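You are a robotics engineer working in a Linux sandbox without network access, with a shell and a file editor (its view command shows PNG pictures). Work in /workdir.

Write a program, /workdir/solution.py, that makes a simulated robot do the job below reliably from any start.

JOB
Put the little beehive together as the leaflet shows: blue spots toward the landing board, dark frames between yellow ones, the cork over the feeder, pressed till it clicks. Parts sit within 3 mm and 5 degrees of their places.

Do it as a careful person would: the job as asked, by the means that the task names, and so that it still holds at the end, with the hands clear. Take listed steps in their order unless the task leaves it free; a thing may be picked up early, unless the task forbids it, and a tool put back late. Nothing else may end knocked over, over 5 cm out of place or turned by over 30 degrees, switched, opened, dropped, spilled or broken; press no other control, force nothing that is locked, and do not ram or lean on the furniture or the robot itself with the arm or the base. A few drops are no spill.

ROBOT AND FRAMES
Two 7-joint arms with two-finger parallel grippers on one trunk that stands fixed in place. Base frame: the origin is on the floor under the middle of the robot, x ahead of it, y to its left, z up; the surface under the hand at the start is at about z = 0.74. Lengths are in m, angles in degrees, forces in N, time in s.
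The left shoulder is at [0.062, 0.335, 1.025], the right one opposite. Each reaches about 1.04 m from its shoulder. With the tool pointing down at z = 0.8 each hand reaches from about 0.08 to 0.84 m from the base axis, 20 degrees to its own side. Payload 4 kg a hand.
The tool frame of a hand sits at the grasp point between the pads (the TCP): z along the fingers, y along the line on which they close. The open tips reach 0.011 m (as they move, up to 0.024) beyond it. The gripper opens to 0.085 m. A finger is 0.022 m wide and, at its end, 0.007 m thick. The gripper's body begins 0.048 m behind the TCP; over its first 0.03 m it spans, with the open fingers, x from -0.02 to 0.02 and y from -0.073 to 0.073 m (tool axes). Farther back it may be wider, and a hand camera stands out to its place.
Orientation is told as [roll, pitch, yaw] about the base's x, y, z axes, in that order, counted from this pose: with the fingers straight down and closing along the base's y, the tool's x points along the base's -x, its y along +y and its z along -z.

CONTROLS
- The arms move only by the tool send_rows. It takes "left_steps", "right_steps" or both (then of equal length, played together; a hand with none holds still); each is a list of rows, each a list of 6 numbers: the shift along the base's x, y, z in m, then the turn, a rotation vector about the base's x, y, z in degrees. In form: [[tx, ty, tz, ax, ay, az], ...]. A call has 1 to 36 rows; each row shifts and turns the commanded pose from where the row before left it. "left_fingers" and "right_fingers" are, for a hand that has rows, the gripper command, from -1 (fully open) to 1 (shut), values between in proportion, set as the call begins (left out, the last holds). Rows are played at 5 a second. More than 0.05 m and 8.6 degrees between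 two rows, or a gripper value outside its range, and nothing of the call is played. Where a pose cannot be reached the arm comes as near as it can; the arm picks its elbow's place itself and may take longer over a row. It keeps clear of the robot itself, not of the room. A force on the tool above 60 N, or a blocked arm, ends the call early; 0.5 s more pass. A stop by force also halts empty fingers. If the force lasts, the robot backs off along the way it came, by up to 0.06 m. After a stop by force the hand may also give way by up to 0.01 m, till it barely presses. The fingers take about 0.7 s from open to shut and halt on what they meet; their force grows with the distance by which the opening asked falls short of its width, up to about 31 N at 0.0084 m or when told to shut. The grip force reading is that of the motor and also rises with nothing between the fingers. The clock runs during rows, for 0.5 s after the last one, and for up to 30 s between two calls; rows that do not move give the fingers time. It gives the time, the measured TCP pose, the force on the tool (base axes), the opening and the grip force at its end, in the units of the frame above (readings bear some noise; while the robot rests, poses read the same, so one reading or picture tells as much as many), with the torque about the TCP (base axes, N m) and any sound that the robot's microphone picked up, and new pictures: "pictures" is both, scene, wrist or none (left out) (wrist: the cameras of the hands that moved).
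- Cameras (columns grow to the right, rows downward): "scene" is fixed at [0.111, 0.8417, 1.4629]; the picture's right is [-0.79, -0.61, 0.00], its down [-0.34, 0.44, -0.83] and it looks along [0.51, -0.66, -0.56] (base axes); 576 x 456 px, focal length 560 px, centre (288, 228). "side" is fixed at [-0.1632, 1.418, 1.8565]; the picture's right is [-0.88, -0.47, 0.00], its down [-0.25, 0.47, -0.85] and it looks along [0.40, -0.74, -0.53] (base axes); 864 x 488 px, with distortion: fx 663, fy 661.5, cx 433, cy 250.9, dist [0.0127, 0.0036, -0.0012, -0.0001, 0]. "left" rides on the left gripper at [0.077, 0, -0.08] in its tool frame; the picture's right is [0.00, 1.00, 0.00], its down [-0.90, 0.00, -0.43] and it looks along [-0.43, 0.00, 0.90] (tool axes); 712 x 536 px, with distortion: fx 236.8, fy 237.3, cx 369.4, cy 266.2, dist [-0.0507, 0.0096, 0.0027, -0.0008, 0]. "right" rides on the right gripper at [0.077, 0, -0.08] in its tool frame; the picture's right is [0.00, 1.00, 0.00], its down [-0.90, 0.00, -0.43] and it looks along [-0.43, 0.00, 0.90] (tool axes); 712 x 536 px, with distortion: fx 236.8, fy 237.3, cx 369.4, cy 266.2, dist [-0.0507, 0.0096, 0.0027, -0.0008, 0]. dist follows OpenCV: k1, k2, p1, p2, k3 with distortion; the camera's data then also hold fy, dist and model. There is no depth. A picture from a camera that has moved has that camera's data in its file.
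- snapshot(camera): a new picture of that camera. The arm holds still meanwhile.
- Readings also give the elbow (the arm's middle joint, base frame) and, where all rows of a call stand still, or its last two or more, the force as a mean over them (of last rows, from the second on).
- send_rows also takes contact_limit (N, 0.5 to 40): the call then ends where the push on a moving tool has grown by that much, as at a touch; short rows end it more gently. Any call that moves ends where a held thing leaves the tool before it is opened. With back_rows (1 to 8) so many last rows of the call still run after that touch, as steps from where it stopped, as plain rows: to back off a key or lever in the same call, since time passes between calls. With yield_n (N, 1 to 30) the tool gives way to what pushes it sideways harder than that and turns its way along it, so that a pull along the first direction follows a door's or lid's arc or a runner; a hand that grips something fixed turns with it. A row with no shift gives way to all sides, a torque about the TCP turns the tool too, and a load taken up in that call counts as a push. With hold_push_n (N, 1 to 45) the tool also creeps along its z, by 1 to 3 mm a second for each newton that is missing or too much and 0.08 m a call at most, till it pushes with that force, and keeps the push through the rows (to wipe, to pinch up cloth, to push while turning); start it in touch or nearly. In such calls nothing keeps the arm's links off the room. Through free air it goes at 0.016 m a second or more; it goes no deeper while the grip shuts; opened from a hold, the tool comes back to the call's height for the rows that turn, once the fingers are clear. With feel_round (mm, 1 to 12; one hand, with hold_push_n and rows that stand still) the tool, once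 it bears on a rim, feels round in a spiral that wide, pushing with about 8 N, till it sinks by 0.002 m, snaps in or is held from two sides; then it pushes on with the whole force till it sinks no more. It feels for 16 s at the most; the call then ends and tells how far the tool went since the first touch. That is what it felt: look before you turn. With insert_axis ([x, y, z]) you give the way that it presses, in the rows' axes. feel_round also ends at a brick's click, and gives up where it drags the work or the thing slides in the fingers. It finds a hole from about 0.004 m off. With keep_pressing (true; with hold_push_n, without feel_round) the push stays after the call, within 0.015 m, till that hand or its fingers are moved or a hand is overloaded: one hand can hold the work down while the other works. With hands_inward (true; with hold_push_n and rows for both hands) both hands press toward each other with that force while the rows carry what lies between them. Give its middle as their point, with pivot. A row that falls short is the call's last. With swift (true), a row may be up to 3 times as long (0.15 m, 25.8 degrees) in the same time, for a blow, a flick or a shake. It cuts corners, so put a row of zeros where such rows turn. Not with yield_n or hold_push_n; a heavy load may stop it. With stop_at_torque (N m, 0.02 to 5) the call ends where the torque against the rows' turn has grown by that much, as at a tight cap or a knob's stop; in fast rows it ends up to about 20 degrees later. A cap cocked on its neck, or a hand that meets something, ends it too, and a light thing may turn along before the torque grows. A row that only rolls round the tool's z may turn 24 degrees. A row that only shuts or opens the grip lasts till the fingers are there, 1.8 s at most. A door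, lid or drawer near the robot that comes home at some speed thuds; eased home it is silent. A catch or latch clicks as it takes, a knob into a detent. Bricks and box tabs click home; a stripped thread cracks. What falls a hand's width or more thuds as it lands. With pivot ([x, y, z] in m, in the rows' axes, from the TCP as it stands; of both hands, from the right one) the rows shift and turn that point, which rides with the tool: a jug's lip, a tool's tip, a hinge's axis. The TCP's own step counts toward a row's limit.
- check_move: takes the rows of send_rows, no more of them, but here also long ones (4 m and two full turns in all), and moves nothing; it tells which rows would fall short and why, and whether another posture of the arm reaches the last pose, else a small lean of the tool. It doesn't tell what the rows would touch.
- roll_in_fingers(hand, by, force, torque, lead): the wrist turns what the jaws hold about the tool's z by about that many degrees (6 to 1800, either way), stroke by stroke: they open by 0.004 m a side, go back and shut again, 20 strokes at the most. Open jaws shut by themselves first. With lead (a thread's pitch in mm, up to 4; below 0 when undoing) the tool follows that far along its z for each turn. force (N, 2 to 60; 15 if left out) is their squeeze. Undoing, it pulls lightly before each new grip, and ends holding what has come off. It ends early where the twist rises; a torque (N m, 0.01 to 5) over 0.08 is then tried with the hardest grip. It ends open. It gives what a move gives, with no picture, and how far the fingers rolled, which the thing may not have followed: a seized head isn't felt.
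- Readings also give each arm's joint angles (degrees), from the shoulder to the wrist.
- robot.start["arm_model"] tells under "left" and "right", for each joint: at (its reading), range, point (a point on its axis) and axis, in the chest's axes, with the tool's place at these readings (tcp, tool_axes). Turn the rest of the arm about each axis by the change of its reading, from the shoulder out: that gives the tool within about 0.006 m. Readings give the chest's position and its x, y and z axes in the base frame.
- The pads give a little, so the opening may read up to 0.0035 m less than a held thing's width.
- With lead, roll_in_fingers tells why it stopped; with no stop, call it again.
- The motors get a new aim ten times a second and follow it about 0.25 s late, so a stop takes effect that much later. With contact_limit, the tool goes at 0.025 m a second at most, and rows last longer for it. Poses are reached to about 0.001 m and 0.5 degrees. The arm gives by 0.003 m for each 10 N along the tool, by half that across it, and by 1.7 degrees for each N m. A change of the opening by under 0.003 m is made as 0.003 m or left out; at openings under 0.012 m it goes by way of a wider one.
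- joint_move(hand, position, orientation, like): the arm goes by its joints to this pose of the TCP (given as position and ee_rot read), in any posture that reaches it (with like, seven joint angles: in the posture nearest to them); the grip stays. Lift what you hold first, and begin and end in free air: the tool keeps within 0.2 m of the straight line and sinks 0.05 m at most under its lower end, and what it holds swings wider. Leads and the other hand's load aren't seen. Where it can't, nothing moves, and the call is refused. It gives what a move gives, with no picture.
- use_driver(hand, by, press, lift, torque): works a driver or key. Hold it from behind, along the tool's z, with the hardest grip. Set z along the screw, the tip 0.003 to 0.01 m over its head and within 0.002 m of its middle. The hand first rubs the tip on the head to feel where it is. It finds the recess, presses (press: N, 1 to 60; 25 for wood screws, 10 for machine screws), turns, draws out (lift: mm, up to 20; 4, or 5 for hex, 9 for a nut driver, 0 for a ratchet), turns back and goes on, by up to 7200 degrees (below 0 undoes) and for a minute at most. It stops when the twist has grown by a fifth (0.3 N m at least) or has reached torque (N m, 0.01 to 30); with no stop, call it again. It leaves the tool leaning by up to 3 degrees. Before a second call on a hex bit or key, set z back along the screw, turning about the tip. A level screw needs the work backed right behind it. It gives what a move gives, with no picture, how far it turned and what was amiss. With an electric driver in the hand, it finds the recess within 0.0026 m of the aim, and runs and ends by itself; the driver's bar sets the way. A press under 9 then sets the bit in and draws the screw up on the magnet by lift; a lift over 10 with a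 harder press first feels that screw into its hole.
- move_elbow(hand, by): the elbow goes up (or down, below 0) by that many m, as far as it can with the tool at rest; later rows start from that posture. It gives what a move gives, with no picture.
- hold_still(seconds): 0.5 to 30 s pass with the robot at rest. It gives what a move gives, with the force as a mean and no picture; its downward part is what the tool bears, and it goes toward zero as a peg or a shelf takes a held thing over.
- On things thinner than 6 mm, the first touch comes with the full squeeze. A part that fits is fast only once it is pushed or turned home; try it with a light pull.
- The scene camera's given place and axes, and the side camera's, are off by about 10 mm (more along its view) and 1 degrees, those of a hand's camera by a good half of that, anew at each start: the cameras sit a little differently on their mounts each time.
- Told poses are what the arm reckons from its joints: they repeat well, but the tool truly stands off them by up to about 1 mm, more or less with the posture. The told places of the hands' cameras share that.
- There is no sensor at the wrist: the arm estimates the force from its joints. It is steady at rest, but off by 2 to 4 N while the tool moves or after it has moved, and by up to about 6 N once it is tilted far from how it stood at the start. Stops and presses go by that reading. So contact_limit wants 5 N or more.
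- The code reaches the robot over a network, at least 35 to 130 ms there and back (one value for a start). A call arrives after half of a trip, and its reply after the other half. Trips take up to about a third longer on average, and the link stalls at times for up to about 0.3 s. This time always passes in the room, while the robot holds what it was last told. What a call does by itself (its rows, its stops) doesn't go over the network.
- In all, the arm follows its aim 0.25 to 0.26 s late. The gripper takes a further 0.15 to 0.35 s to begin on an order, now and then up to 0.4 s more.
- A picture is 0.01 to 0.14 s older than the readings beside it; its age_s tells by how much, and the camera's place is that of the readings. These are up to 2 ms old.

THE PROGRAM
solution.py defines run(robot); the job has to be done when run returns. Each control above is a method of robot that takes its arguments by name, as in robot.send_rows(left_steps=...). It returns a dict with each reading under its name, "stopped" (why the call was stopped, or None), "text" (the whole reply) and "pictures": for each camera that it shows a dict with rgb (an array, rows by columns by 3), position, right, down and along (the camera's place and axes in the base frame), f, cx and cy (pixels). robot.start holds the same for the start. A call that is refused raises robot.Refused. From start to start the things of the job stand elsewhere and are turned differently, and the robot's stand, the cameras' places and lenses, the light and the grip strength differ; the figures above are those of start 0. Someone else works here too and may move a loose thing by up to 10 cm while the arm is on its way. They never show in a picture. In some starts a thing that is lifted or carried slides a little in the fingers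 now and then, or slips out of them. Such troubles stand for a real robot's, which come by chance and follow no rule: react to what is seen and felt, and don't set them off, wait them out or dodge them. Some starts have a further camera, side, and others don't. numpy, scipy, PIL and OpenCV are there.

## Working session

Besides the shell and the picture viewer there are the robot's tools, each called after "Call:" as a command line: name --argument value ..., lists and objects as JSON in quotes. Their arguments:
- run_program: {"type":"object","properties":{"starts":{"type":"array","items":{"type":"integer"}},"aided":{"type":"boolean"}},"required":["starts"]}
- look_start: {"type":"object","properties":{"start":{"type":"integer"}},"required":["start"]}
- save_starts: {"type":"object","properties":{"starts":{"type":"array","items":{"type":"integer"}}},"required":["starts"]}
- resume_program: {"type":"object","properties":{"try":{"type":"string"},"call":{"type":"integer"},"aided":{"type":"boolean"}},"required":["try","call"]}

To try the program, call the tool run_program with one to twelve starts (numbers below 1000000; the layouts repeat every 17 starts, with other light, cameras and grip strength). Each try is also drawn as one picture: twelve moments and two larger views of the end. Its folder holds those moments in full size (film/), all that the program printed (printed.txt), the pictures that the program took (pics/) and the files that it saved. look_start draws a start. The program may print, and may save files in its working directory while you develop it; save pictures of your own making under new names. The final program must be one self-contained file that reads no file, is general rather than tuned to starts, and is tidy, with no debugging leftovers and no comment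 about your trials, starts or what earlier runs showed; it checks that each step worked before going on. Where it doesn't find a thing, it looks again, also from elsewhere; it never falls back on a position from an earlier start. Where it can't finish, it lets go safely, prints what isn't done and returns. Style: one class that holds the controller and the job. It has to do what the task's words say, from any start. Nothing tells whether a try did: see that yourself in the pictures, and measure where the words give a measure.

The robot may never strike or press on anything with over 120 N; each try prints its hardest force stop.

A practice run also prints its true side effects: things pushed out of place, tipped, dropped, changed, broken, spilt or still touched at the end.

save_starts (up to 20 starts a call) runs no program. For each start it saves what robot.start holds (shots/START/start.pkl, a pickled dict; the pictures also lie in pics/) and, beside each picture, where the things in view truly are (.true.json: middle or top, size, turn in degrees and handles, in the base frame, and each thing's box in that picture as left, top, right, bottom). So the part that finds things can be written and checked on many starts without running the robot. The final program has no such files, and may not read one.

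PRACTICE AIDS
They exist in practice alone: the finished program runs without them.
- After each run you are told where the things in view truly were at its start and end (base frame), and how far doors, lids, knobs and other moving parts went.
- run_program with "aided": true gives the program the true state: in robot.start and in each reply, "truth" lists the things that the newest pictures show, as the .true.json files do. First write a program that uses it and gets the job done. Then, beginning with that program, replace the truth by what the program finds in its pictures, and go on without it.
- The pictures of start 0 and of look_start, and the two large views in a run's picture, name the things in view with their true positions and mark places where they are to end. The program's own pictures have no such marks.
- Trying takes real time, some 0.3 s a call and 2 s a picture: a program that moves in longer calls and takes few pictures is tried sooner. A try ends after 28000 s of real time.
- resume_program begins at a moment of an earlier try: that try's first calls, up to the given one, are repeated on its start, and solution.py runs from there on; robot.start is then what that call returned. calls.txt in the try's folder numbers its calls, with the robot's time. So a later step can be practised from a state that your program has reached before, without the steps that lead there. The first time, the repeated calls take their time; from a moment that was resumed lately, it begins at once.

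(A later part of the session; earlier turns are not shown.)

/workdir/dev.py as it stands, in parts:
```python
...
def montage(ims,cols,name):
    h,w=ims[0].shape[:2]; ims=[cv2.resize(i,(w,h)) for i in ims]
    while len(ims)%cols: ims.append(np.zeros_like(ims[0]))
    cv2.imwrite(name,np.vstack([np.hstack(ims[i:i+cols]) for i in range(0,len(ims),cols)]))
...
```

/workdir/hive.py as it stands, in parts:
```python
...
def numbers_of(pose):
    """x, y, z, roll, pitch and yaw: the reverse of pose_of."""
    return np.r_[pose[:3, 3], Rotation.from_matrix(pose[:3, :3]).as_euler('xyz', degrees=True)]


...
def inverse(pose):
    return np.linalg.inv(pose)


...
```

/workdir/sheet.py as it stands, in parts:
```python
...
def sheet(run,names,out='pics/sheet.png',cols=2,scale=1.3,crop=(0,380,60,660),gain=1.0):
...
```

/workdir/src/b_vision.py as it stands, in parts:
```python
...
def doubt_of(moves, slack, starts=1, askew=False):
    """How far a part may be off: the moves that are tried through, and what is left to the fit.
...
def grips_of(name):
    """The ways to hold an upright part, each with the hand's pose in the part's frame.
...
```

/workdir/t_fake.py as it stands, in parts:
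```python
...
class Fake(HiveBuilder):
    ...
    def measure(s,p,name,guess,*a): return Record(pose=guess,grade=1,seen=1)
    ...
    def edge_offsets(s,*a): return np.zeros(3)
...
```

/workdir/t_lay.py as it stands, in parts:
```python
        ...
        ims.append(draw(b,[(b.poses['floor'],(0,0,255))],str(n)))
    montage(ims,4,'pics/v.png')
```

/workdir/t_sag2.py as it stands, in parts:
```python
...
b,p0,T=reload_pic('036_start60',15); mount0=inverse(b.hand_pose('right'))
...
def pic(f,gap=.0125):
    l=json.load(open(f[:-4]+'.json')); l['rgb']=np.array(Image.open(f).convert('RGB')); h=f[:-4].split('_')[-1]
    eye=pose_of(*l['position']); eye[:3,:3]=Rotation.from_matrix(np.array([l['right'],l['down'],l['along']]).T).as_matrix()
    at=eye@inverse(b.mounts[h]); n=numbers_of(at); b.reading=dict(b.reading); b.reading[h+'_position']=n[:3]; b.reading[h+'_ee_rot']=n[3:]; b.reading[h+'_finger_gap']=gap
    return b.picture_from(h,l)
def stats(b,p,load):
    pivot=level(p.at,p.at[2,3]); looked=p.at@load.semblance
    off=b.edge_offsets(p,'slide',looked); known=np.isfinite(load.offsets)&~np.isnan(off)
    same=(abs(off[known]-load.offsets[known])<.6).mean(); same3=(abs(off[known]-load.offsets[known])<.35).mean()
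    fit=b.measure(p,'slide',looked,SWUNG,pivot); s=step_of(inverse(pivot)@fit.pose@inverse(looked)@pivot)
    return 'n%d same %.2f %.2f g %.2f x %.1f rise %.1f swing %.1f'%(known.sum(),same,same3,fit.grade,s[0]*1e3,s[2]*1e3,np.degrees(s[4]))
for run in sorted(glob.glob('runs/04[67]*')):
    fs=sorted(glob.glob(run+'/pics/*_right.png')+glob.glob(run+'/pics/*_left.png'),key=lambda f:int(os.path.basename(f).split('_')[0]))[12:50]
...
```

View /workdir/runs/049_start74/film.png

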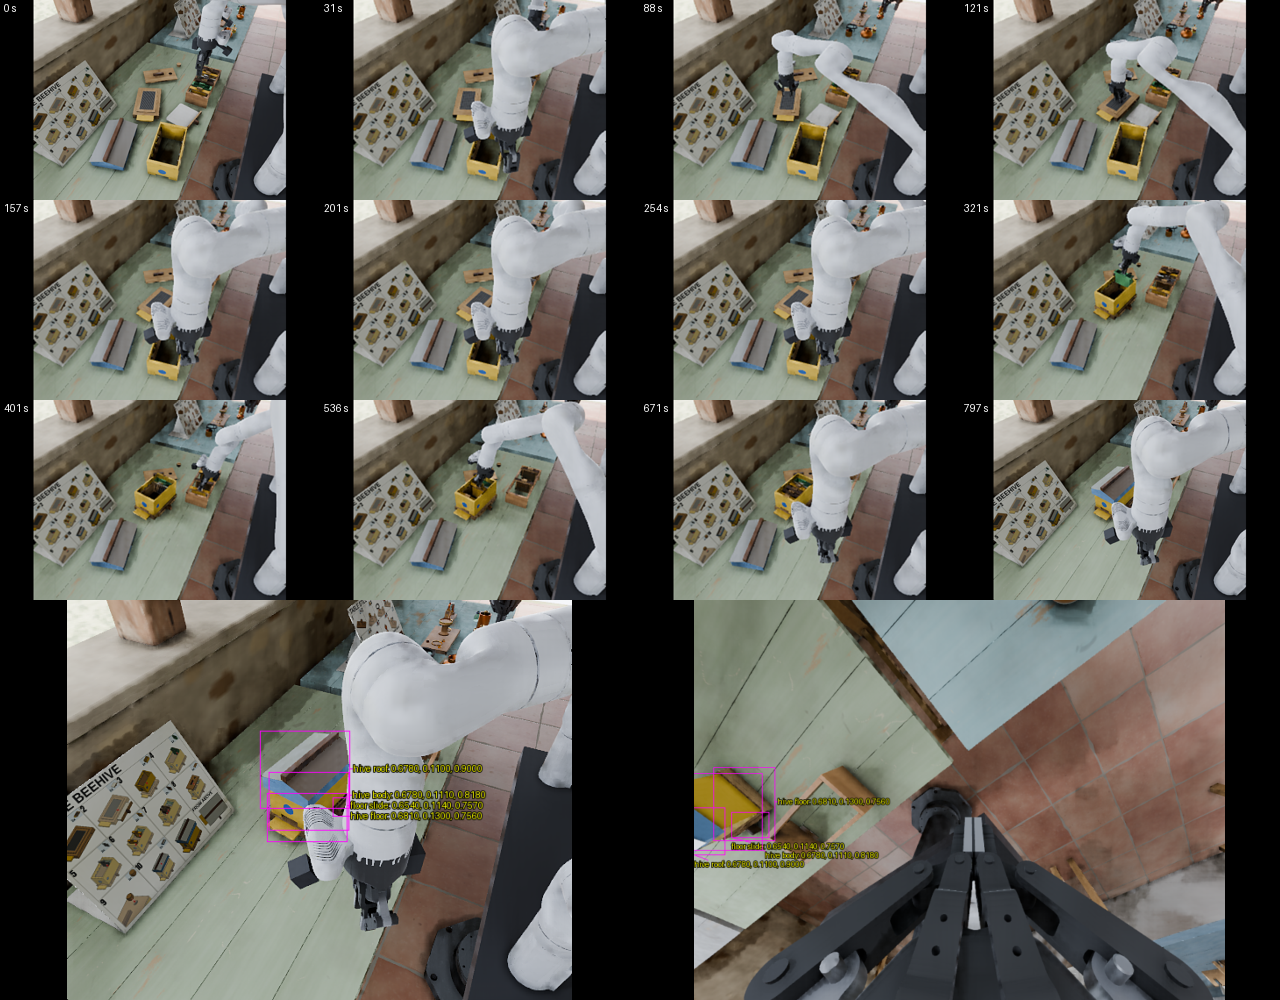

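```bash
cd /workdir; python - <<'EOF'
src=open('t_sag2.py').read().split("for run in sorted")[0]
exec(src)
run='runs/049_start74/pics/'
for n in (63,67,69,77,82,91,93,101,105,110,112,120,125):
    p=pic(run+'%03d_right.png'%n)
    if n!=63: print('   ',n,numbers_of(p.at),stats(b,p,load))
    if n in (63,77,101,120):
        g=[g for g in grips_of('slide') if g.cost<.1][0]; P=p.at@inverse(g.at)
        fit=b.measure(p,'slide',P,doubt_of((12,8,12,0,0,0),(3,3,3,2,2,2),5),p.at); print(n,numbers_of(p.at),'taken',round(fit.grade,2),numbers_of(inverse(P)@fit.pose))
        load=Record(semblance=inverse(p.at)@fit.pose,offsets=b.edge_offsets(p,'slide',fit.pose))
ims=[]
for n in (63,67,69,77,82,91,93,101,105,110,120,125):
    im=np.ascontiguousarray(np.array(Image.open(run+'%03d_right.png'%n).convert('RGB'))[0:400,120:620,::-1]); cv2.putText(im,str(n),(5,20),0,.7,(0,255,255),2); ims.append(im)
montage(ims,4,'pics/v.png')
EOF
```

```text
63 [  0.419   0.153   0.768  -0.203  -0.278 169.082] taken 0.94 [ 0.001  0.002 -0.004  0.343 -0.635  0.215]
    67 [  0.628  -0.041   0.888  -0.217  -0.075 170.195] n163 same 0.81 0.72 g 0.92 x -0.2 rise 0.2 swing -0.1
    69 [  0.435   0.15    0.808  -0.157  -0.047 170.186] n163 same 0.04 0.01 g 0.94 x -0.9 rise -0.4 swing -2.5
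    77 [  0.435   0.15    0.768   0.05    0.199 170.667] n163 same 0.35 0.21 g 0.95 x 0.1 rise -0.6 swing -0.4
77 [  0.435   0.15    0.768   0.05    0.199 170.667] taken 0.95 [ 0.001  0.001 -0.005 -0.118 -0.51   0.246]
    82 [  0.463   0.146   0.775   0.151  -0.081 170.189] n163 same 0.85 0.67 g 0.94 x -0.0 rise 0.0 swing 0.0
    91 [  0.627  -0.041   0.888   0.06   -0.099 170.511] n163 same 0.13 0.09 g 0.65 x -2.5 rise -7.5 swing 3.5
    93 [  0.436   0.151   0.809   0.102  -0.077 170.503] n163 same 0.20 0.16 g 0.57 x 1.3 rise -3.4 swing 1.1
    101 [  0.436   0.151   0.768  -0.11    0.097 170.44 ] n163 same 0.18 0.13 g 0.97 x 1.2 rise 0.5 swing 0.0
101 [  0.436   0.151   0.768  -0.11    0.097 170.44 ] taken 0.97 [ 0.002 -0.    -0.004 -0.023 -0.608  0.013]
    105 [  0.464   0.146   0.775  -0.152  -0.002 170.542] n163 same 0.14 0.08 g 0.94 x -0.9 rise -0.2 swing -2.0
    110 [  0.628   0.007   0.85    0.026   2.444 170.264] n163 same 0.12 0.08 g 0.86 x -0.9 rise -0.1 swing -2.1
    112 [  0.454   0.148   0.81   -0.239   2.197 170.236] n163 same 0.10 0.06 g 0.88 x -0.9 rise -0.2 swing -2.1
    120 [  0.453   0.148   0.768  -0.258  -0.213 170.481] n163 same 0.26 0.13 g 0.95 x -1.1 rise -0.5 swing 0.3
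120 [  0.453   0.148   0.768  -0.258  -0.213 170.481] taken 0.96 [ 0.001  0.001 -0.005  0.189 -0.602  0.265]
    125 [  0.481   0.142   0.776   0.141  -0.074 170.52 ] n163 same 0.85 0.75 g 0.91 x -0.1 rise 0.0 swing 0.0
```

View /workdir/pics/v.png

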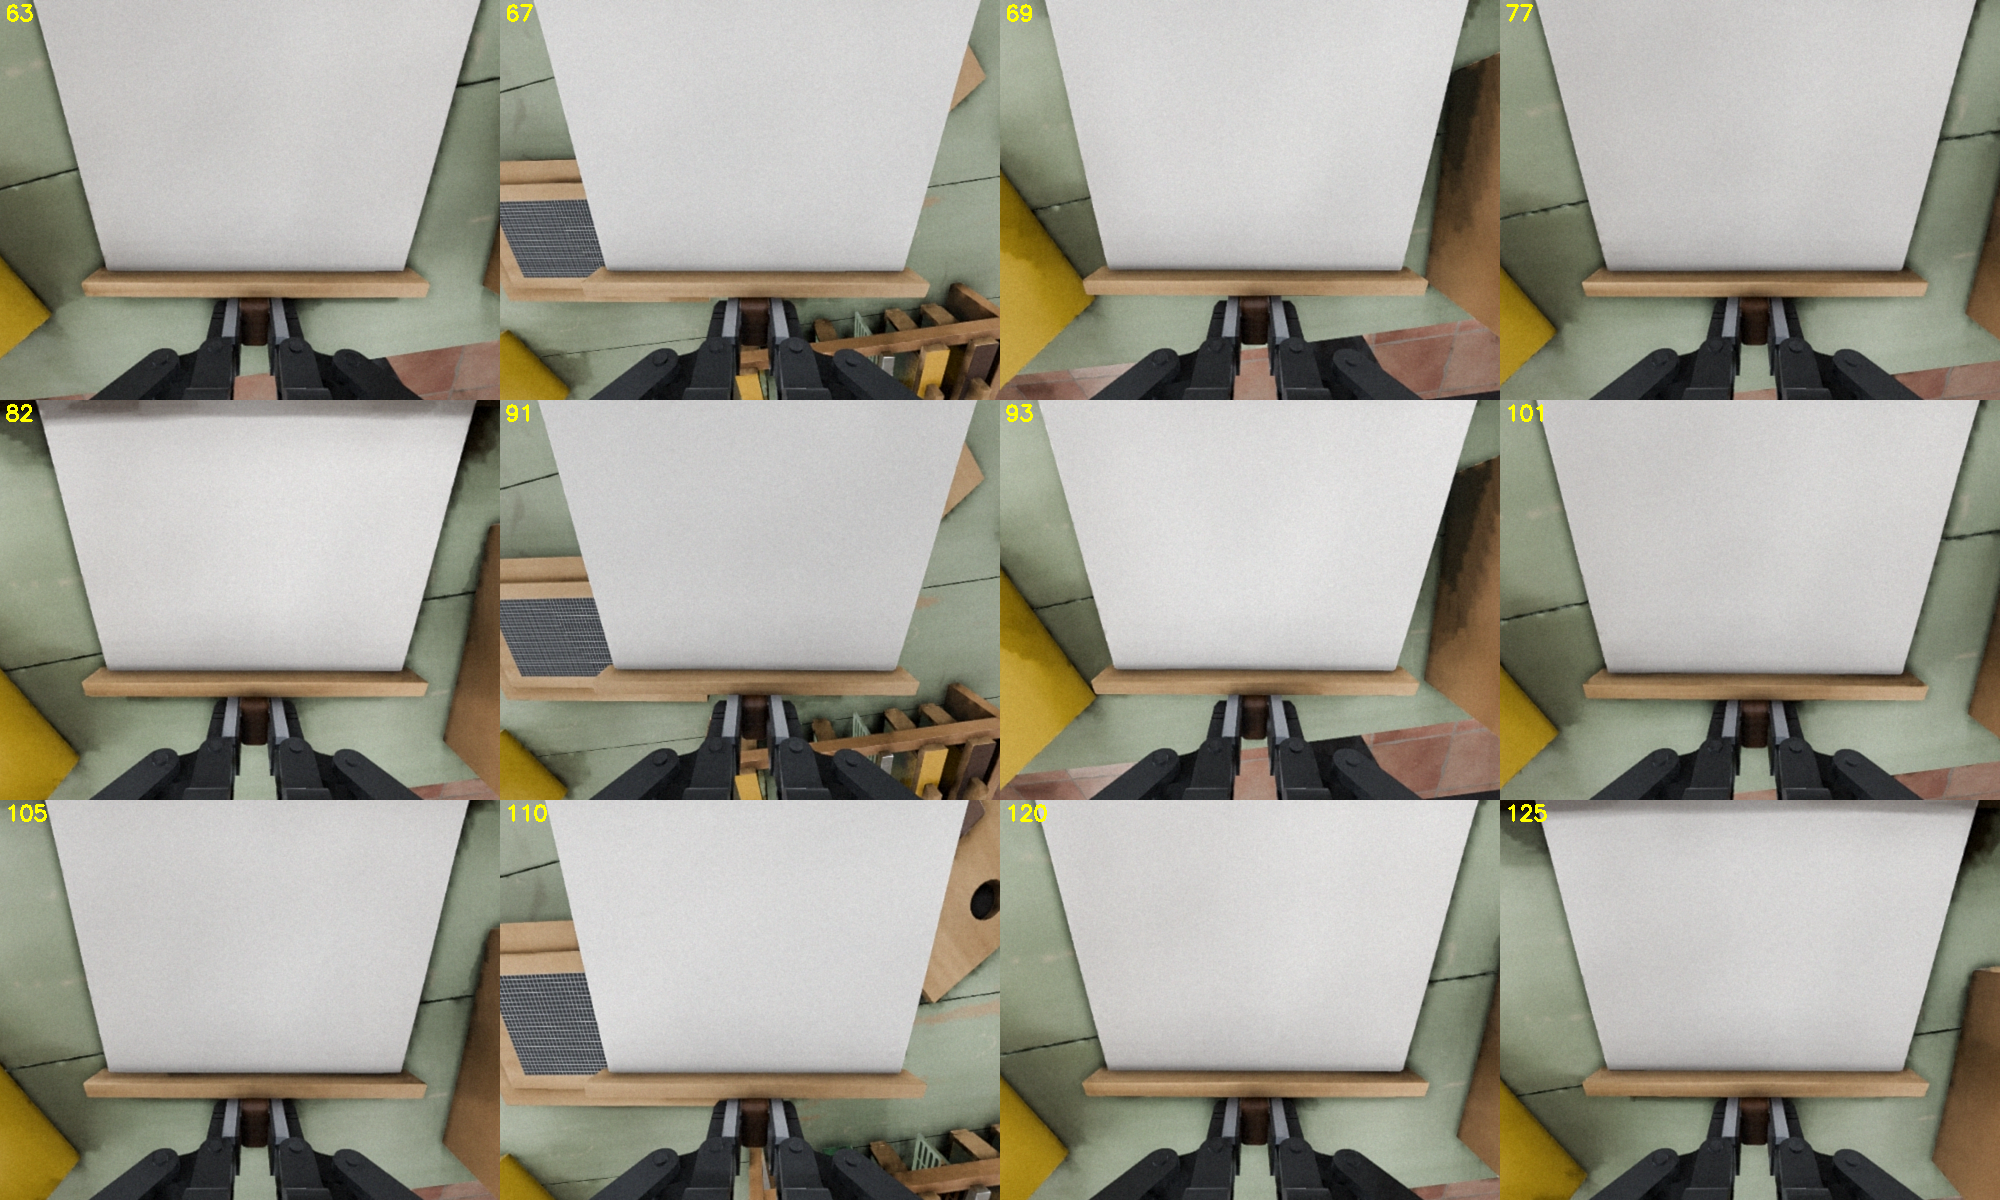

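```bash
cd /workdir; cat > solution.py <<'EOF'
def run(robot):
    r=robot.start
    print({k:r.get(k) for k in ('right_position','right_ee_rot','right_force','right_finger_gap','stopped')})
    for cam in ('scene','right'):
        s=robot.snapshot(camera=cam)
        for t in s.get('truth',[]):
            if 'floor' in t['name']: print(cam,t['name'],t['centre'],t['yaw'],t['tilt'],t['foot_top_z'])
EOF
```

```text
(no output)
```

Call:
resume_program --try "049_start74" --call 67 --aided true

```text
start 74: the program ran to its end; ended at 178 s after 2 calls; force stops 0; side effects: hive slide is still touched; picture: runs/050_start74/film.png
truly, at the start (base frame, m): hive floor middle [0.711, 0.154, 0.756], turned -68.0 degrees; floor slide middle [0.486, 0.142, 0.752], turned -101.0 degrees; hive body middle [0.474, 0.391, 0.791], turned -79.0 degrees; honey frame middle [0.47, -0.017, 0.793], turned -90.0 degrees; brood frame middle [0.47, -0.102, 0.793], turned -90.0 degrees; brood frame middle [0.47, -0.227, 0.793], turned -90.0 degrees; honey frame middle [0.47, -0.185, 0.793], turned -90.0 degrees; queen excluder middle [0.47, -0.143, 0.794], turned -90.0 degrees; hive feeder middle [0.47, -0.059, 0.794], turned -90.0 degrees; inner cover middle [0.773, -0.125, 0.755], turned -142.0 degrees; hive roof middle [0.717, 0.453, 0.778], turned -74.0 degrees; feed cork middle [0.705, -0.29, 0.752], turned -78.0 degrees
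truly, at the end (base frame, m): hive floor middle [0.663, 0.131, 0.756], turned -100.0 degrees; floor slide middle [0.635, 0.117, 0.759], turned -100.0 degrees; hive body middle [0.474, 0.391, 0.791], turned -79.0 degrees; honey frame middle [0.47, -0.017, 0.793], turned -90.0 degrees; brood frame middle [0.47, -0.102, 0.793], turned -90.0 degrees; brood frame middle [0.47, -0.227, 0.793], turned -90.0 degrees; honey frame middle [0.47, -0.185, 0.793], turned -90.0 degrees; queen excluder middle [0.47, -0.143, 0.794], turned -90.0 degrees; hive feeder middle [0.47, -0.059, 0.794], turned -90.0 degrees; inner cover middle [0.773, -0.125, 0.755], turned -142.0 degrees; hive roof middle [0.717, 0.453, 0.778], turned -74.0 degrees; feed cork middle [0.705, -0.29, 0.752], turned -78.0 degrees
{'right_position': [0.5693, 0.1288, 0.7788], 'right_ee_rot': [0.1, 0.3, 170.3], 'right_force': [-3.5, 0.3, 11.4], 'right_finger_gap': 0.014, 'stopped': None}
scene hive floor [0.663, 0.131, 0.756] -100.0 0 [0.74, 0.772]
scene floor slide [0.635, 0.117, 0.759] -100.0 3 [0.743, 0.774]
right hive floor [0.663, 0.131, 0.756] -100.0 0 [0.74, 0.772]
right floor slide [0.635, 0.117, 0.759] -100.0 3 [0.743, 0.774]
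```

```bash
cd /workdir; cp hive.py solution.py; cmp solution.py runs/049_start74/solution.py && echo identical; cat > t_end.py <<'EOF'
import re,sys,numpy as np
def rot(d): a=np.radians(d); return np.array([[np.cos(a),-np.sin(a),0],[np.sin(a),np.cos(a),0],[0,0,1]])
W={'floor slide':[(0,-23.6,757)],'hive body':[(0,0,818.5)],'hive feeder':[(72,0,819)],'queen excluder':[(46,0,819)],'honey frame':[(-74,0,818),(22,0,818)],'brood frame':[(-42,0,818),(-10,0,818)],'inner cover':[(0,0,879)],'hive roof':[(0,0,900)],'feed cork':[(72,0,882)]}
for line in sys.stdin:
    if 'middle' not in line: continue
    tag=line.split('|')[0]
    P=[(n.strip(),np.array(eval(p))*1e3,float(y)) for n,p,y in re.findall(r'([a-z ]+) middle (\[.*?\]), turned (-?[\d.]+)',line)]
    f=[p for p in P if p[0]=='hive floor'][0]; b=[p for p in P if p[0]=='hive body'][0]
    ys=[(y-f[2]+90)%180-90 for n,p,y in P if n in W and n!='feed cork']; yaw=f[2]+np.median(ys)
    out=[]
    for n,p,y in P:
        if n not in W: continue
        o=f[1]+rot(yaw)@[18.5,0,0] if n in('floor slide','hive body') else b[1].copy(); o[2]=0
        d=min(np.linalg.norm(rot(yaw).T@(p-o)-w) for w in W[n]); per=180 if n in('hive roof','honey frame','brood frame','queen excluder','hive feeder') else 360
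        a=0 if n=='feed cork' else abs((y-f[2]+per/2)%per-per/2)
        out.append('%s %.1f/%d'%(n.split()[0 if 'frame' in n else 1][:5],d,a))
    print(tag,len(out),' '.join(out))
EOF
python t_end.py <<'EOF'
89| hive floor middle [0.589, 0.22, 0.756], turned -89.0 degrees; floor slide middle [0.565, 0.201, 0.757], turned -89.0 degrees; hive body middle [0.589, 0.201, 0.818], turned -89.0 degrees; honey frame middle [0.589, 0.179, 0.818], turned -89.0 degrees; brood frame middle [0.589, 0.211, 0.818], turned -89.0 degrees; brood frame middle [0.588, 0.244, 0.818], turned -89.0 degrees; honey frame middle [0.589, 0.275, 0.818], turned -89.0 degrees; queen excluder middle [0.59, 0.155, 0.819], turned -89.0 degrees; hive feeder middle [0.59, 0.129, 0.819], turned -89.0 degrees; inner cover middle [0.59, 0.202, 0.879], turned -89.0 degrees; hive roof middle [0.59, 0.201, 0.9], turned -90.0 degrees; feed cork middle [0.59, 0.13, 0.882], turned -103.0 degrees
84| hive floor middle [0.606, 0.198, 0.756], turned -17.0 degrees; floor slide middle [0.617, 0.169, 0.757], turned -17.0 degrees; hive body middle [0.623, 0.192, 0.818], turned -17.0 degrees; honey frame middle [0.644, 0.185, 0.818], turned -17.0 degrees; brood frame middle [0.614, 0.194, 0.818], turned -17.0 degrees; brood frame middle [0.583, 0.204, 0.818], turned -16.0 degrees; honey frame middle [0.553, 0.213, 0.818], turned -17.0 degrees; queen excluder middle [0.668, 0.178, 0.819], turned -17.0 degrees; hive feeder middle [0.692, 0.171, 0.819], turned -17.0 degrees; inner cover middle [0.623, 0.192, 0.879], turned -17.0 degrees; hive roof middle [0.624, 0.191, 0.9], turned 163.0 degrees; feed cork middle [0.692, 0.171, 0.882], turned -119.0 degrees
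74| hive floor middle [0.681, 0.13, 0.756], turned -99.0 degrees; floor slide middle [0.654, 0.114, 0.757], turned -99.0 degrees; hive body middle [0.678, 0.111, 0.818], turned -99.0 degrees; honey frame middle [0.69, 0.184, 0.818], turned -99.0 degrees; brood frame middle [0.685, 0.153, 0.818], turned -99.0 degrees; brood frame middle [0.68, 0.12, 0.818], turned -99.0 degrees; honey frame middle [0.674, 0.089, 0.818], turned -99.0 degrees; queen excluder middle [0.67, 0.066, 0.819], turned -99.0 degrees; hive feeder middle [0.666, 0.041, 0.819], turned -99.0 degrees; inner cover middle [0.679, 0.111, 0.879], turned -99.0 degrees; hive roof middle [0.678, 0.11, 0.9], turned -99.0 degrees; feed cork middle [0.667, 0.039, 0.882], turned -67.0 degrees
75| hive floor middle [0.603, 0.218, 0.756], turned -91.0 degrees; floor slide middle [0.579, 0.199, 0.757], turned -90.0 degrees; hive body middle [0.603, 0.2, 0.818], turned -91.0 degrees; honey frame middle [0.602, 0.178, 0.818], turned -91.0 degrees; brood frame middle [0.604, 0.243, 0.818], turned -91.0 degrees; brood frame middle [0.603, 0.21, 0.818], turned -91.0 degrees; honey frame middle [0.603, 0.274, 0.818], turned -91.0 degrees; queen excluder middle [0.603, 0.154, 0.819], turned -91.0 degrees; hive feeder middle [0.601, 0.129, 0.819], turned -91.0 degrees; inner cover middle [0.602, 0.201, 0.879], turned -91.0 degrees; hive roof middle [0.603, 0.199, 0.9], turned -91.0 degrees; feed cork middle [0.602, 0.129, 0.882], turned -101.0 degrees
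76| hive floor middle [0.715, 0.216, 0.756], turned -96.0 degrees; floor slide middle [0.689, 0.201, 0.757], turned -96.0 degrees; hive body middle [0.713, 0.198, 0.818], turned -96.0 degrees; honey frame middle [0.71, 0.176, 0.818], turned -96.0 degrees; brood frame middle [0.717, 0.24, 0.818], turned -96.0 degrees; brood frame middle [0.713, 0.208, 0.818], turned -96.0 degrees; honey frame middle [0.72, 0.272, 0.818], turned -96.0 degrees; queen excluder middle [0.707, 0.152, 0.819], turned -96.0 degrees; hive feeder middle [0.704, 0.127, 0.819], turned -96.0 degrees; inner cover middle [0.713, 0.199, 0.879], turned -96.0 degrees; hive roof middle [0.712, 0.199, 0.9], turned -96.0 degrees; feed cork middle [0.705, 0.127, 0.882], turned -53.0 degrees
77| hive floor middle [0.624, 0.231, 0.756], turned -82.0 degrees; floor slide middle [0.603, 0.209, 0.757], turned -82.0 degrees; hive body middle [0.627, 0.213, 0.818], turned -82.0 degrees; honey frame middle [0.631, 0.191, 0.818], turned -82.0 degrees; brood frame middle [0.626, 0.223, 0.818], turned -82.0 degrees; brood frame middle [0.622, 0.255, 0.818], turned -82.0 degrees; honey frame middle [0.617, 0.287, 0.818], turned -82.0 degrees; queen excluder middle [0.634, 0.167, 0.819], turned -82.0 degrees; hive feeder middle [0.636, 0.141, 0.819], turned -82.0 degrees; inner cover middle [0.627, 0.212, 0.879], turned -82.0 degrees; hive roof middle [0.626, 0.213, 0.9], turned -82.0 degrees; feed cork middle [0.637, 0.141, 0.882], turned 2.0 degrees
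EOF
```

```text
identical
89 11 slide 0.7/0 body 0.8/0 honey 0.4/0 brood 0.2/0 brood 1.0/0 honey 1.3/0 exclu 0.2/0 feede 0.3/0 cover 1.4/0 roof 1.0/1 cork 1.0/0
84 11 slide 1.0/0 body 1.0/0 honey 0.6/0 brood 1.1/0 brood 0.3/1 honey 1.0/0 exclu 1.2/0 feede 0.2/0 cover 0.0/0 roof 1.4/0 cork 0.2/0
74 11 slide 1.6/0 body 0.9/0 honey 0.4/0 brood 0.7/0 brood 1.0/0 honey 0.6/0 exclu 0.9/0 feede 1.3/0 cover 1.0/0 roof 1.0/0 cork 0.9/0
75 11 slide 0.9/1 body 0.8/0 honey 0.6/0 brood 1.0/0 brood 0.2/0 honey 1.3/0 exclu 0.8/0 feede 1.2/0 cover 1.4/0 roof 1.0/0 cork 1.0/0
76 11 slide 1.1/0 body 0.6/0 honey 0.7/0 brood 0.5/0 brood 1.0/0 honey 0.8/0 exclu 1.2/0 feede 1.6/0 cover 1.0/0 roof 1.4/0 cork 0.8/0
77 11 slide 0.4/0 body 0.7/0 honey 1.0/0 brood 0.4/0 brood 0.9/0 honey 0.8/0 exclu 0.7/0 feede 1.2/0 cover 1.0/0 roof 1.0/0 cork 0.7/0
```

Call:
run_program --starts '[78,79,80,81,82,83]'

```text
start 78: the program ran to its end; ended at 740 s after 325 calls; force stops 0; side effects: none; picture: runs/051_start78/film.png
truly, at the start (base frame, m): hive floor middle [0.595, 0.137, 0.756], turned -101.0 degrees; floor slide middle [0.375, 0.15, 0.752], turned -84.0 degrees; hive body middle [0.358, 0.386, 0.791], turned -98.0 degrees; honey frame middle [0.37, -0.067, 0.793], turned -90.0 degrees; brood frame middle [0.37, -0.152, 0.793], turned -90.0 degrees; brood frame middle [0.37, -0.277, 0.793], turned -90.0 degrees; honey frame middle [0.37, -0.235, 0.793], turned -90.0 degrees; queen excluder middle [0.37, -0.193, 0.794], turned -90.0 degrees; hive feeder middle [0.37, -0.109, 0.794], turned -90.0 degrees; inner cover middle [0.75, -0.154, 0.755], turned -8.0 degrees; hive roof middle [0.57, 0.495, 0.778], turned 114.0 degrees; feed cork middle [0.548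, -0.202, 0.752], turned -62.0 degrees
truly, at the end (base frame, m): hive floor middle [0.597, 0.137, 0.756], turned -101.0 degrees; floor slide middle [0.57, 0.124, 0.757], turned -101.0 degrees; hive body middle [0.594, 0.119, 0.818], turned -101.0 degrees; honey frame middle [0.591, 0.098, 0.818], turned -101.0 degrees; brood frame middle [0.603, 0.16, 0.818], turned -101.0 degrees; brood frame middle [0.596, 0.129, 0.818], turned -101.0 degrees; honey frame middle [0.609, 0.191, 0.818], turned -101.0 degrees; queen excluder middle [0.586, 0.073, 0.819], turned -101.0 degrees; hive feeder middle [0.58, 0.048, 0.819], turned -101.0 degrees; inner cover middle [0.594, 0.119, 0.879], turned -101.0 degrees; hive roof middle [0.595, 0.12, 0.9], turned 79.0 degrees; feed cork middle [0.581, 0.049, 0.882], turned -87.0 degrees
the slide left the fingers
the cork left the fingers

start 79: the program ran to its end; ended at 692 s after 306 calls; force stops 0; side effects: none; picture: runs/051_start79/film.png
truly, at the start (base frame, m): hive floor middle [0.639, -0.013, 0.756], turned -89.0 degrees; floor slide middle [0.445, 0.031, 0.752], turned 0.0 degrees; hive body middle [0.445, 0.254, 0.791], turned 113.0 degrees; honey frame middle [0.42, -0.167, 0.793], turned -90.0 degrees; brood frame middle [0.42, -0.252, 0.793], turned -90.0 degrees; brood frame middle [0.42, -0.377, 0.793], turned -90.0 degrees; honey frame middle [0.42, -0.335, 0.793], turned -90.0 degrees; queen excluder middle [0.42, -0.293, 0.794], turned -90.0 degrees; hive feeder middle [0.42, -0.209, 0.794], turned -90.0 degrees; inner cover middle [0.732, -0.246, 0.755], turned -180.0 degrees; hive roof middle [0.655, 0.327, 0.778], turned 82.0 degrees; feed cork middle [0.675, -0.409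, 0.752], turned 117.0 degrees
truly, at the end (base frame, m): hive floor middle [0.642, -0.013, 0.756], turned -90.0 degrees; floor slide middle [0.617, -0.032, 0.757], turned -90.0 degrees; hive body middle [0.642, -0.032, 0.818], turned -89.0 degrees; honey frame middle [0.642, 0.043, 0.818], turned -89.0 degrees; brood frame middle [0.643, 0.011, 0.818], turned -90.0 degrees; brood frame middle [0.643, -0.022, 0.818], turned -89.0 degrees; honey frame middle [0.643, -0.053, 0.818], turned -89.0 degrees; queen excluder middle [0.644, -0.077, 0.819], turned -90.0 degrees; hive feeder middle [0.644, -0.104, 0.819], turned -89.0 degrees; inner cover middle [0.643, -0.032, 0.879], turned -89.0 degrees; hive roof middle [0.644, -0.033, 0.9], turned 91.0 degrees; feed cork middle [0.644, -0.104, 0.882], turned 107.0 degrees

start 80: the program ran to its end; ended at 777 s after 348 calls; force stops 0; side effects: none; picture: runs/051_start80/film.png
truly, at the start (base frame, m): hive floor middle [0.605, 0.141, 0.756], turned -93.0 degrees; floor slide middle [0.374, 0.083, 0.752], turned -67.0 degrees; hive body middle [0.413, 0.324, 0.791], turned 93.0 degrees; honey frame middle [0.37, -0.067, 0.793], turned -90.0 degrees; brood frame middle [0.37, -0.152, 0.793], turned -90.0 degrees; brood frame middle [0.37, -0.277, 0.793], turned -90.0 degrees; honey frame middle [0.37, -0.235, 0.793], turned -90.0 degrees; queen excluder middle [0.37, -0.193, 0.794], turned -90.0 degrees; hive feeder middle [0.37, -0.109, 0.794], turned -90.0 degrees; inner cover middle [0.61, -0.161, 0.755], turned -18.0 degrees; hive roof middle [0.594, 0.427, 0.778], turned 96.0 degrees; feed cork middle [0.558, -0.351, 0.752], turned 127.0 degrees; leaflet middle [0.822, 0.425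, 0.873], turned -96.0 degrees
truly, at the end (base frame, m): hive floor middle [0.605, 0.127, 0.756], turned -94.0 degrees; floor slide middle [0.579, 0.11, 0.757], turned -94.0 degrees; hive body middle [0.604, 0.108, 0.818], turned -94.0 degrees; honey frame middle [0.601, 0.086, 0.818], turned -94.0 degrees; brood frame middle [0.605, 0.118, 0.818], turned -94.0 degrees; brood frame middle [0.607, 0.15, 0.818], turned -94.0 degrees; honey frame middle [0.609, 0.182, 0.818], turned -94.0 degrees; queen excluder middle [0.601, 0.062, 0.819], turned -94.0 degrees; hive feeder middle [0.598, 0.036, 0.819], turned -94.0 degrees; inner cover middle [0.604, 0.108, 0.879], turned -94.0 degrees; hive roof middle [0.604, 0.107, 0.9], turned 86.0 degrees; feed cork middle [0.599, 0.036, 0.882], turned 114.0 degrees
the cover left the fingers

start 81: the program ran to its end; ended at 1037 s after 479 calls; force stops 0; side effects: none; picture: runs/051_start81/film.png
truly, at the start (base frame, m): hive floor middle [0.661, 0.097, 0.756], turned -74.0 degrees; floor slide middle [0.416, 0.092, 0.752], turned -11.0 degrees; hive body middle [0.443, 0.388, 0.791], turned 32.0 degrees; honey frame middle [0.42, -0.117, 0.793], turned -90.0 degrees; brood frame middle [0.42, -0.202, 0.793], turned -90.0 degrees; brood frame middle [0.42, -0.327, 0.793], turned -90.0 degrees; honey frame middle [0.42, -0.285, 0.793], turned -90.0 degrees; queen excluder middle [0.42, -0.243, 0.794], turned -90.0 degrees; hive feeder middle [0.42, -0.159, 0.794], turned -90.0 degrees; inner cover middle [0.731, -0.199, 0.755], turned -4.0 degrees; hive roof middle [0.68, 0.443, 0.778], turned -100.0 degrees; feed cork middle [0.562, -0.276, 0.752], turned 111.0 degrees; leaflet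 middle [0.904, 0.303, 0.873], turned -94.0 degrees
truly, at the end (base frame, m): hive floor middle [0.654, 0.143, 0.756], turned -76.0 degrees; floor slide middle [0.635, 0.119, 0.757], turned -76.0 degrees; hive body middle [0.658, 0.125, 0.818], turned -76.0 degrees; honey frame middle [0.64, 0.197, 0.818], turned -76.0 degrees; brood frame middle [0.648, 0.166, 0.818], turned -76.0 degrees; brood frame middle [0.655, 0.135, 0.818], turned 104.0 degrees; honey frame middle [0.663, 0.104, 0.818], turned -76.0 degrees; queen excluder middle [0.669, 0.08, 0.819], turned -76.0 degrees; hive feeder middle [0.675, 0.055, 0.819], turned -76.0 degrees; inner cover middle [0.657, 0.125, 0.879], turned -76.0 degrees; hive roof middle [0.657, 0.124, 0.9], turned -76.0 degrees; feed cork middle [0.675, 0.055, 0.882], turned 76.0 degrees
the slide does not go in
the body left the fingers
the feeder left the fingers
the brood frame 1 left the fingers
the brood frame 2 left the fingers
the roof left the fingers

start 82: the program ran to its end; ended at 753 s after 321 calls; force stops 0; side effects: none; picture: runs/051_start82/film.png
truly, at the start (base frame, m): hive floor middle [0.633, 0.16, 0.756], turned -93.0 degrees; floor slide middle [0.454, 0.143, 0.752], turned -93.0 degrees; hive body middle [0.437, 0.366, 0.791], turned 95.0 degrees; honey frame middle [0.42, -0.017, 0.793], turned -90.0 degrees; brood frame middle [0.42, -0.102, 0.793], turned -90.0 degrees; brood frame middle [0.42, -0.227, 0.793], turned -90.0 degrees; honey frame middle [0.42, -0.185, 0.793], turned -90.0 degrees; queen excluder middle [0.42, -0.143, 0.794], turned -90.0 degrees; hive feeder middle [0.42, -0.059, 0.794], turned -90.0 degrees; inner cover middle [0.647, -0.113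, 0.755], turned -69.0 degrees; hive roof middle [0.653, 0.462, 0.778], turned -68.0 degrees; feed cork middle [0.511, -0.26, 0.752], turned 174.0 degrees
truly, at the end (base frame, m): hive floor middle [0.635, 0.161, 0.756], turned -93.0 degrees; floor slide middle [0.61, 0.145, 0.757], turned -93.0 degrees; hive body middle [0.634, 0.143, 0.818], turned -93.0 degrees; honey frame middle [0.638, 0.217, 0.818], turned -93.0 degrees; brood frame middle [0.634, 0.154, 0.818], turned -93.0 degrees; brood frame middle [0.636, 0.185, 0.818], turned -93.0 degrees; honey frame middle [0.632, 0.121, 0.818], turned -93.0 degrees; queen excluder middle [0.632, 0.097, 0.819], turned -93.0 degrees; hive feeder middle [0.63, 0.071, 0.819], turned -93.0 degrees; inner cover middle [0.635, 0.143, 0.879], turned -93.0 degrees; hive roof middle [0.635, 0.143, 0.9], turned -93.0 degrees; feed cork middle [0.631, 0.072, 0.882], turned 100.0 degrees
the brood frame 2 left the fingers

start 83: the program ran to its end; ended at 648 s after 267 calls; force stops 0; side effects: none; picture: runs/051_start83/film.png
truly, at the start (base frame, m): hive floor middle [0.606, 0.024, 0.756], turned -70.0 degrees; floor slide middle [0.361, 0.068, 0.752], turned -19.0 degrees; hive body middle [0.416, 0.317, 0.791], turned -79.0 degrees; honey frame middle [0.37, -0.117, 0.793], turned -90.0 degrees; brood frame middle [0.37, -0.202, 0.793], turned -90.0 degrees; brood frame middle [0.37, -0.327, 0.793], turned -90.0 degrees; honey frame middle [0.37, -0.285, 0.793], turned -90.0 degrees; queen excluder middle [0.37, -0.243, 0.794], turned -90.0 degrees; hive feeder middle [0.37, -0.159, 0.794], turned -90.0 degrees; inner cover middle [0.614, -0.238, 0.755], turned 2.0 degrees;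 hive roof middle [0.604, 0.358, 0.778], turned -92.0 degrees; feed cork middle [0.534, -0.408, 0.752], turned -82.0 degrees
truly, at the end (base frame, m): hive floor middle [0.621, 0.031, 0.756], turned -93.0 degrees; floor slide middle [0.595, 0.013, 0.757], turned -93.0 degrees; hive body middle [0.619, 0.013, 0.818], turned -93.0 degrees; honey frame middle [0.623, 0.086, 0.818], turned -93.0 degrees; brood frame middle [0.621, 0.055, 0.818], turned -94.0 degrees; brood frame middle [0.62, 0.023, 0.818], turned -93.0 degrees; honey frame middle [0.618, -0.009, 0.818], turned -94.0 degrees; queen excluder middle [0.616, -0.034, 0.819], turned -93.0 degrees; hive feeder middle [0.614, -0.058, 0.819], turned -93.0 degrees; inner cover middle [0.619, 0.013, 0.879], turned -93.0 degrees; hive roof middle [0.619, 0.013, 0.9], turned -94.0 degrees; feed cork middle [0.615, -0.058, 0.882], turned -95.0 degrees
```

```bash
cd /workdir; python t_end.py <<'EOF'
78| hive floor middle [0.597, 0.137, 0.756], turned -101.0 degrees; floor slide middle [0.57, 0.124, 0.757], turned -101.0 degrees; hive body middle [0.594, 0.119, 0.818], turned -101.0 degrees; honey frame middle [0.591, 0.098, 0.818], turned -101.0 degrees; brood frame middle [0.603, 0.16, 0.818], turned -101.0 degrees; brood frame middle [0.596, 0.129, 0.818], turned -101.0 degrees; honey frame middle [0.609, 0.191, 0.818], turned -101.0 degrees; queen excluder middle [0.586, 0.073, 0.819], turned -101.0 degrees; hive feeder middle [0.58, 0.048, 0.819], turned -101.0 degrees; inner cover middle [0.594, 0.119, 0.879], turned -101.0 degrees; hive roof middle [0.595, 0.12, 0.9], turned 79.0 degrees; feed cork middle [0.581, 0.049, 0.882], turned -87.0 degrees
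79| hive floor middle [0.642, -0.013, 0.756], turned -90.0 degrees; floor slide middle [0.617, -0.032, 0.757], turned -90.0 degrees; hive body middle [0.642, -0.032, 0.818], turned -89.0 degrees; honey frame middle [0.642, 0.043, 0.818], turned -89.0 degrees; brood frame middle [0.643, 0.011, 0.818], turned -90.0 degrees; brood frame middle [0.643, -0.022, 0.818], turned -89.0 degrees; honey frame middle [0.643, -0.053, 0.818], turned -89.0 degrees; queen excluder middle [0.644, -0.077, 0.819], turned -90.0 degrees; hive feeder middle [0.644, -0.104, 0.819], turned -89.0 degrees; inner cover middle [0.643, -0.032, 0.879], turned -89.0 degrees; hive roof middle [0.644, -0.033, 0.9], turned 91.0 degrees; feed cork middle [0.644, -0.104, 0.882], turned 107.0 degrees
80| hive floor middle [0.605, 0.127, 0.756], turned -94.0 degrees; floor slide middle [0.579, 0.11, 0.757], turned -94.0 degrees; hive body middle [0.604, 0.108, 0.818], turned -94.0 degrees; honey frame middle [0.601, 0.086, 0.818], turned -94.0 degrees; brood frame middle [0.605, 0.118, 0.818], turned -94.0 degrees; brood frame middle [0.607, 0.15, 0.818], turned -94.0 degrees; honey frame middle [0.609, 0.182, 0.818], turned -94.0 degrees; queen excluder middle [0.601, 0.062, 0.819], turned -94.0 degrees; hive feeder middle [0.598, 0.036, 0.819], turned -94.0 degrees; inner cover middle [0.604, 0.108, 0.879], turned -94.0 degrees; hive roof middle [0.604, 0.107, 0.9], turned 86.0 degrees; feed cork middle [0.599, 0.036, 0.882], turned 114.0 degrees
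81| hive floor middle [0.654, 0.143, 0.756], turned -76.0 degrees; floor slide middle [0.635, 0.119, 0.757], turned -76.0 degrees; hive body middle [0.658, 0.125, 0.818], turned -76.0 degrees; honey frame middle [0.64, 0.197, 0.818], turned -76.0 degrees; brood frame middle [0.648, 0.166, 0.818], turned -76.0 degrees; brood frame middle [0.655, 0.135, 0.818], turned 104.0 degrees; honey frame middle [0.663, 0.104, 0.818], turned -76.0 degrees; queen excluder middle [0.669, 0.08, 0.819], turned -76.0 degrees; hive feeder middle [0.675, 0.055, 0.819], turned -76.0 degrees; inner cover middle [0.657, 0.125, 0.879], turned -76.0 degrees; hive roof middle [0.657, 0.124, 0.9], turned -76.0 degrees; feed cork middle [0.675, 0.055, 0.882], turned 76.0 degrees
82| hive floor middle [0.635, 0.161, 0.756], turned -93.0 degrees; floor slide middle [0.61, 0.145, 0.757], turned -93.0 degrees; hive body middle [0.634, 0.143, 0.818], turned -93.0 degrees; honey frame middle [0.638, 0.217, 0.818], turned -93.0 degrees; brood frame middle [0.634, 0.154, 0.818], turned -93.0 degrees; brood frame middle [0.636, 0.185, 0.818], turned -93.0 degrees; honey frame middle [0.632, 0.121, 0.818], turned -93.0 degrees; queen excluder middle [0.632, 0.097, 0.819], turned -93.0 degrees; hive feeder middle [0.63, 0.071, 0.819], turned -93.0 degrees; inner cover middle [0.635, 0.143, 0.879], turned -93.0 degrees; hive roof middle [0.635, 0.143, 0.9], turned -93.0 degrees; feed cork middle [0.631, 0.072, 0.882], turned 100.0 degrees
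83| hive floor middle [0.621, 0.031, 0.756], turned -93.0 degrees; floor slide middle [0.595, 0.013, 0.757], turned -93.0 degrees; hive body middle [0.619, 0.013, 0.818], turned -93.0 degrees; honey frame middle [0.623, 0.086, 0.818], turned -93.0 degrees; brood frame middle [0.621, 0.055, 0.818], turned -94.0 degrees; brood frame middle [0.62, 0.023, 0.818], turned -93.0 degrees; honey frame middle [0.618, -0.009, 0.818], turned -94.0 degrees; queen excluder middle [0.616, -0.034, 0.819], turned -93.0 degrees; hive feeder middle [0.614, -0.058, 0.819], turned -93.0 degrees; inner cover middle [0.619, 0.013, 0.879], turned -93.0 degrees; hive roof middle [0.619, 0.013, 0.9], turned -94.0 degrees; feed cork middle [0.615, -0.058, 0.882], turned -95.0 degrees
EOF
python - <<'EOF'
import cv2,glob,numpy as np
ims=[]
for d in sorted(glob.glob('runs/049_*')+glob.glob('runs/051_*')):
    im=cv2.imread(d+'/film.png')[600:1000,67:572].copy(); cv2.putText(im,d[9:],(5,25),0,.8,(0,255,255),2); ims.append(im)
cv2.imwrite('pics/sheet.png',np.vstack([np.hstack(ims[i:i+4]) for i in range(0,12,4)]))
EOF
cmp solution.py hive.py && echo same; grep -n "open(\|pickle\|truth\|start [0-9]\|TODO\|debug" solution.py; grep -n "#" solution.py; grep -c "^class " solution.py
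```

```text
78 11 slide 0.7/0 body 0.7/0 honey 1.3/0 brood 1.0/0 brood 0.2/0 honey 1.1/0 exclu 1.1/0 feede 0.4/0 cover 0.0/0 roof 1.4/0 cork 1.0/0
79 11 slide 1.7/0 body 0.8/1 honey 1.6/1 brood 2.0/0 brood 1.2/1 honey 1.2/1 exclu 1.6/0 feede 0.7/1 cover 1.0/1 roof 2.2/1 cork 0.7/0
80 11 slide 1.2/0 body 0.8/0 honey 1.5/0 brood 0.3/0 brood 0.1/0 honey 0.2/0 exclu 0.2/0 feede 1.0/0 cover 0.0/0 roof 1.0/0 cork 0.2/0
81 11 slide 0.7/0 body 0.7/0 honey 0.2/0 brood 0.3/0 brood 0.7/0 honey 0.5/0 exclu 0.4/0 feede 0.4/0 cover 1.0/0 roof 1.4/0 cork 0.4/0
82 11 slide 1.3/0 body 0.7/0 honey 0.2/0 brood 1.1/0 brood 0.2/0 honey 0.8/0 exclu 0.4/0 feede 0.3/0 cover 1.0/0 roof 1.0/0 cork 1.2/0
83 11 slide 1.6/0 body 1.2/0 honey 0.9/0 brood 0.2/1 brood 0.5/0 honey 0.2/1 exclu 1.2/0 feede 1.5/0 cover 0.0/0 roof 0.0/1 cork 0.9/0
same
31:# Middle and tolerance of log(red / green), log(blue / green) and log(brightness),
32:# all counted from the colour of the table top.
422:# Views over each hand's half of the table: x, y outward from the middle, z, pitch and turn of the wrist.
427:# The leaflet: each part, what it goes on or into, its place there, and from where it comes in (mm).
447:# Where a part that catches on its way down is tried next.
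544:    # Pictures
629:    # Edges
735:    # The survey
860:    # Moving
877:        # The arm scatters about its aim, so the aim is drawn only part of the way to where the hand is.
1011:    # Keeping track
1144:    # Choosing how to handle a part
1234:    # Taking and leaving
1373:    # Making room
1443:    # Finding a part that fell
1648:    # Setting a part upright again
1820:    # The job
3
```

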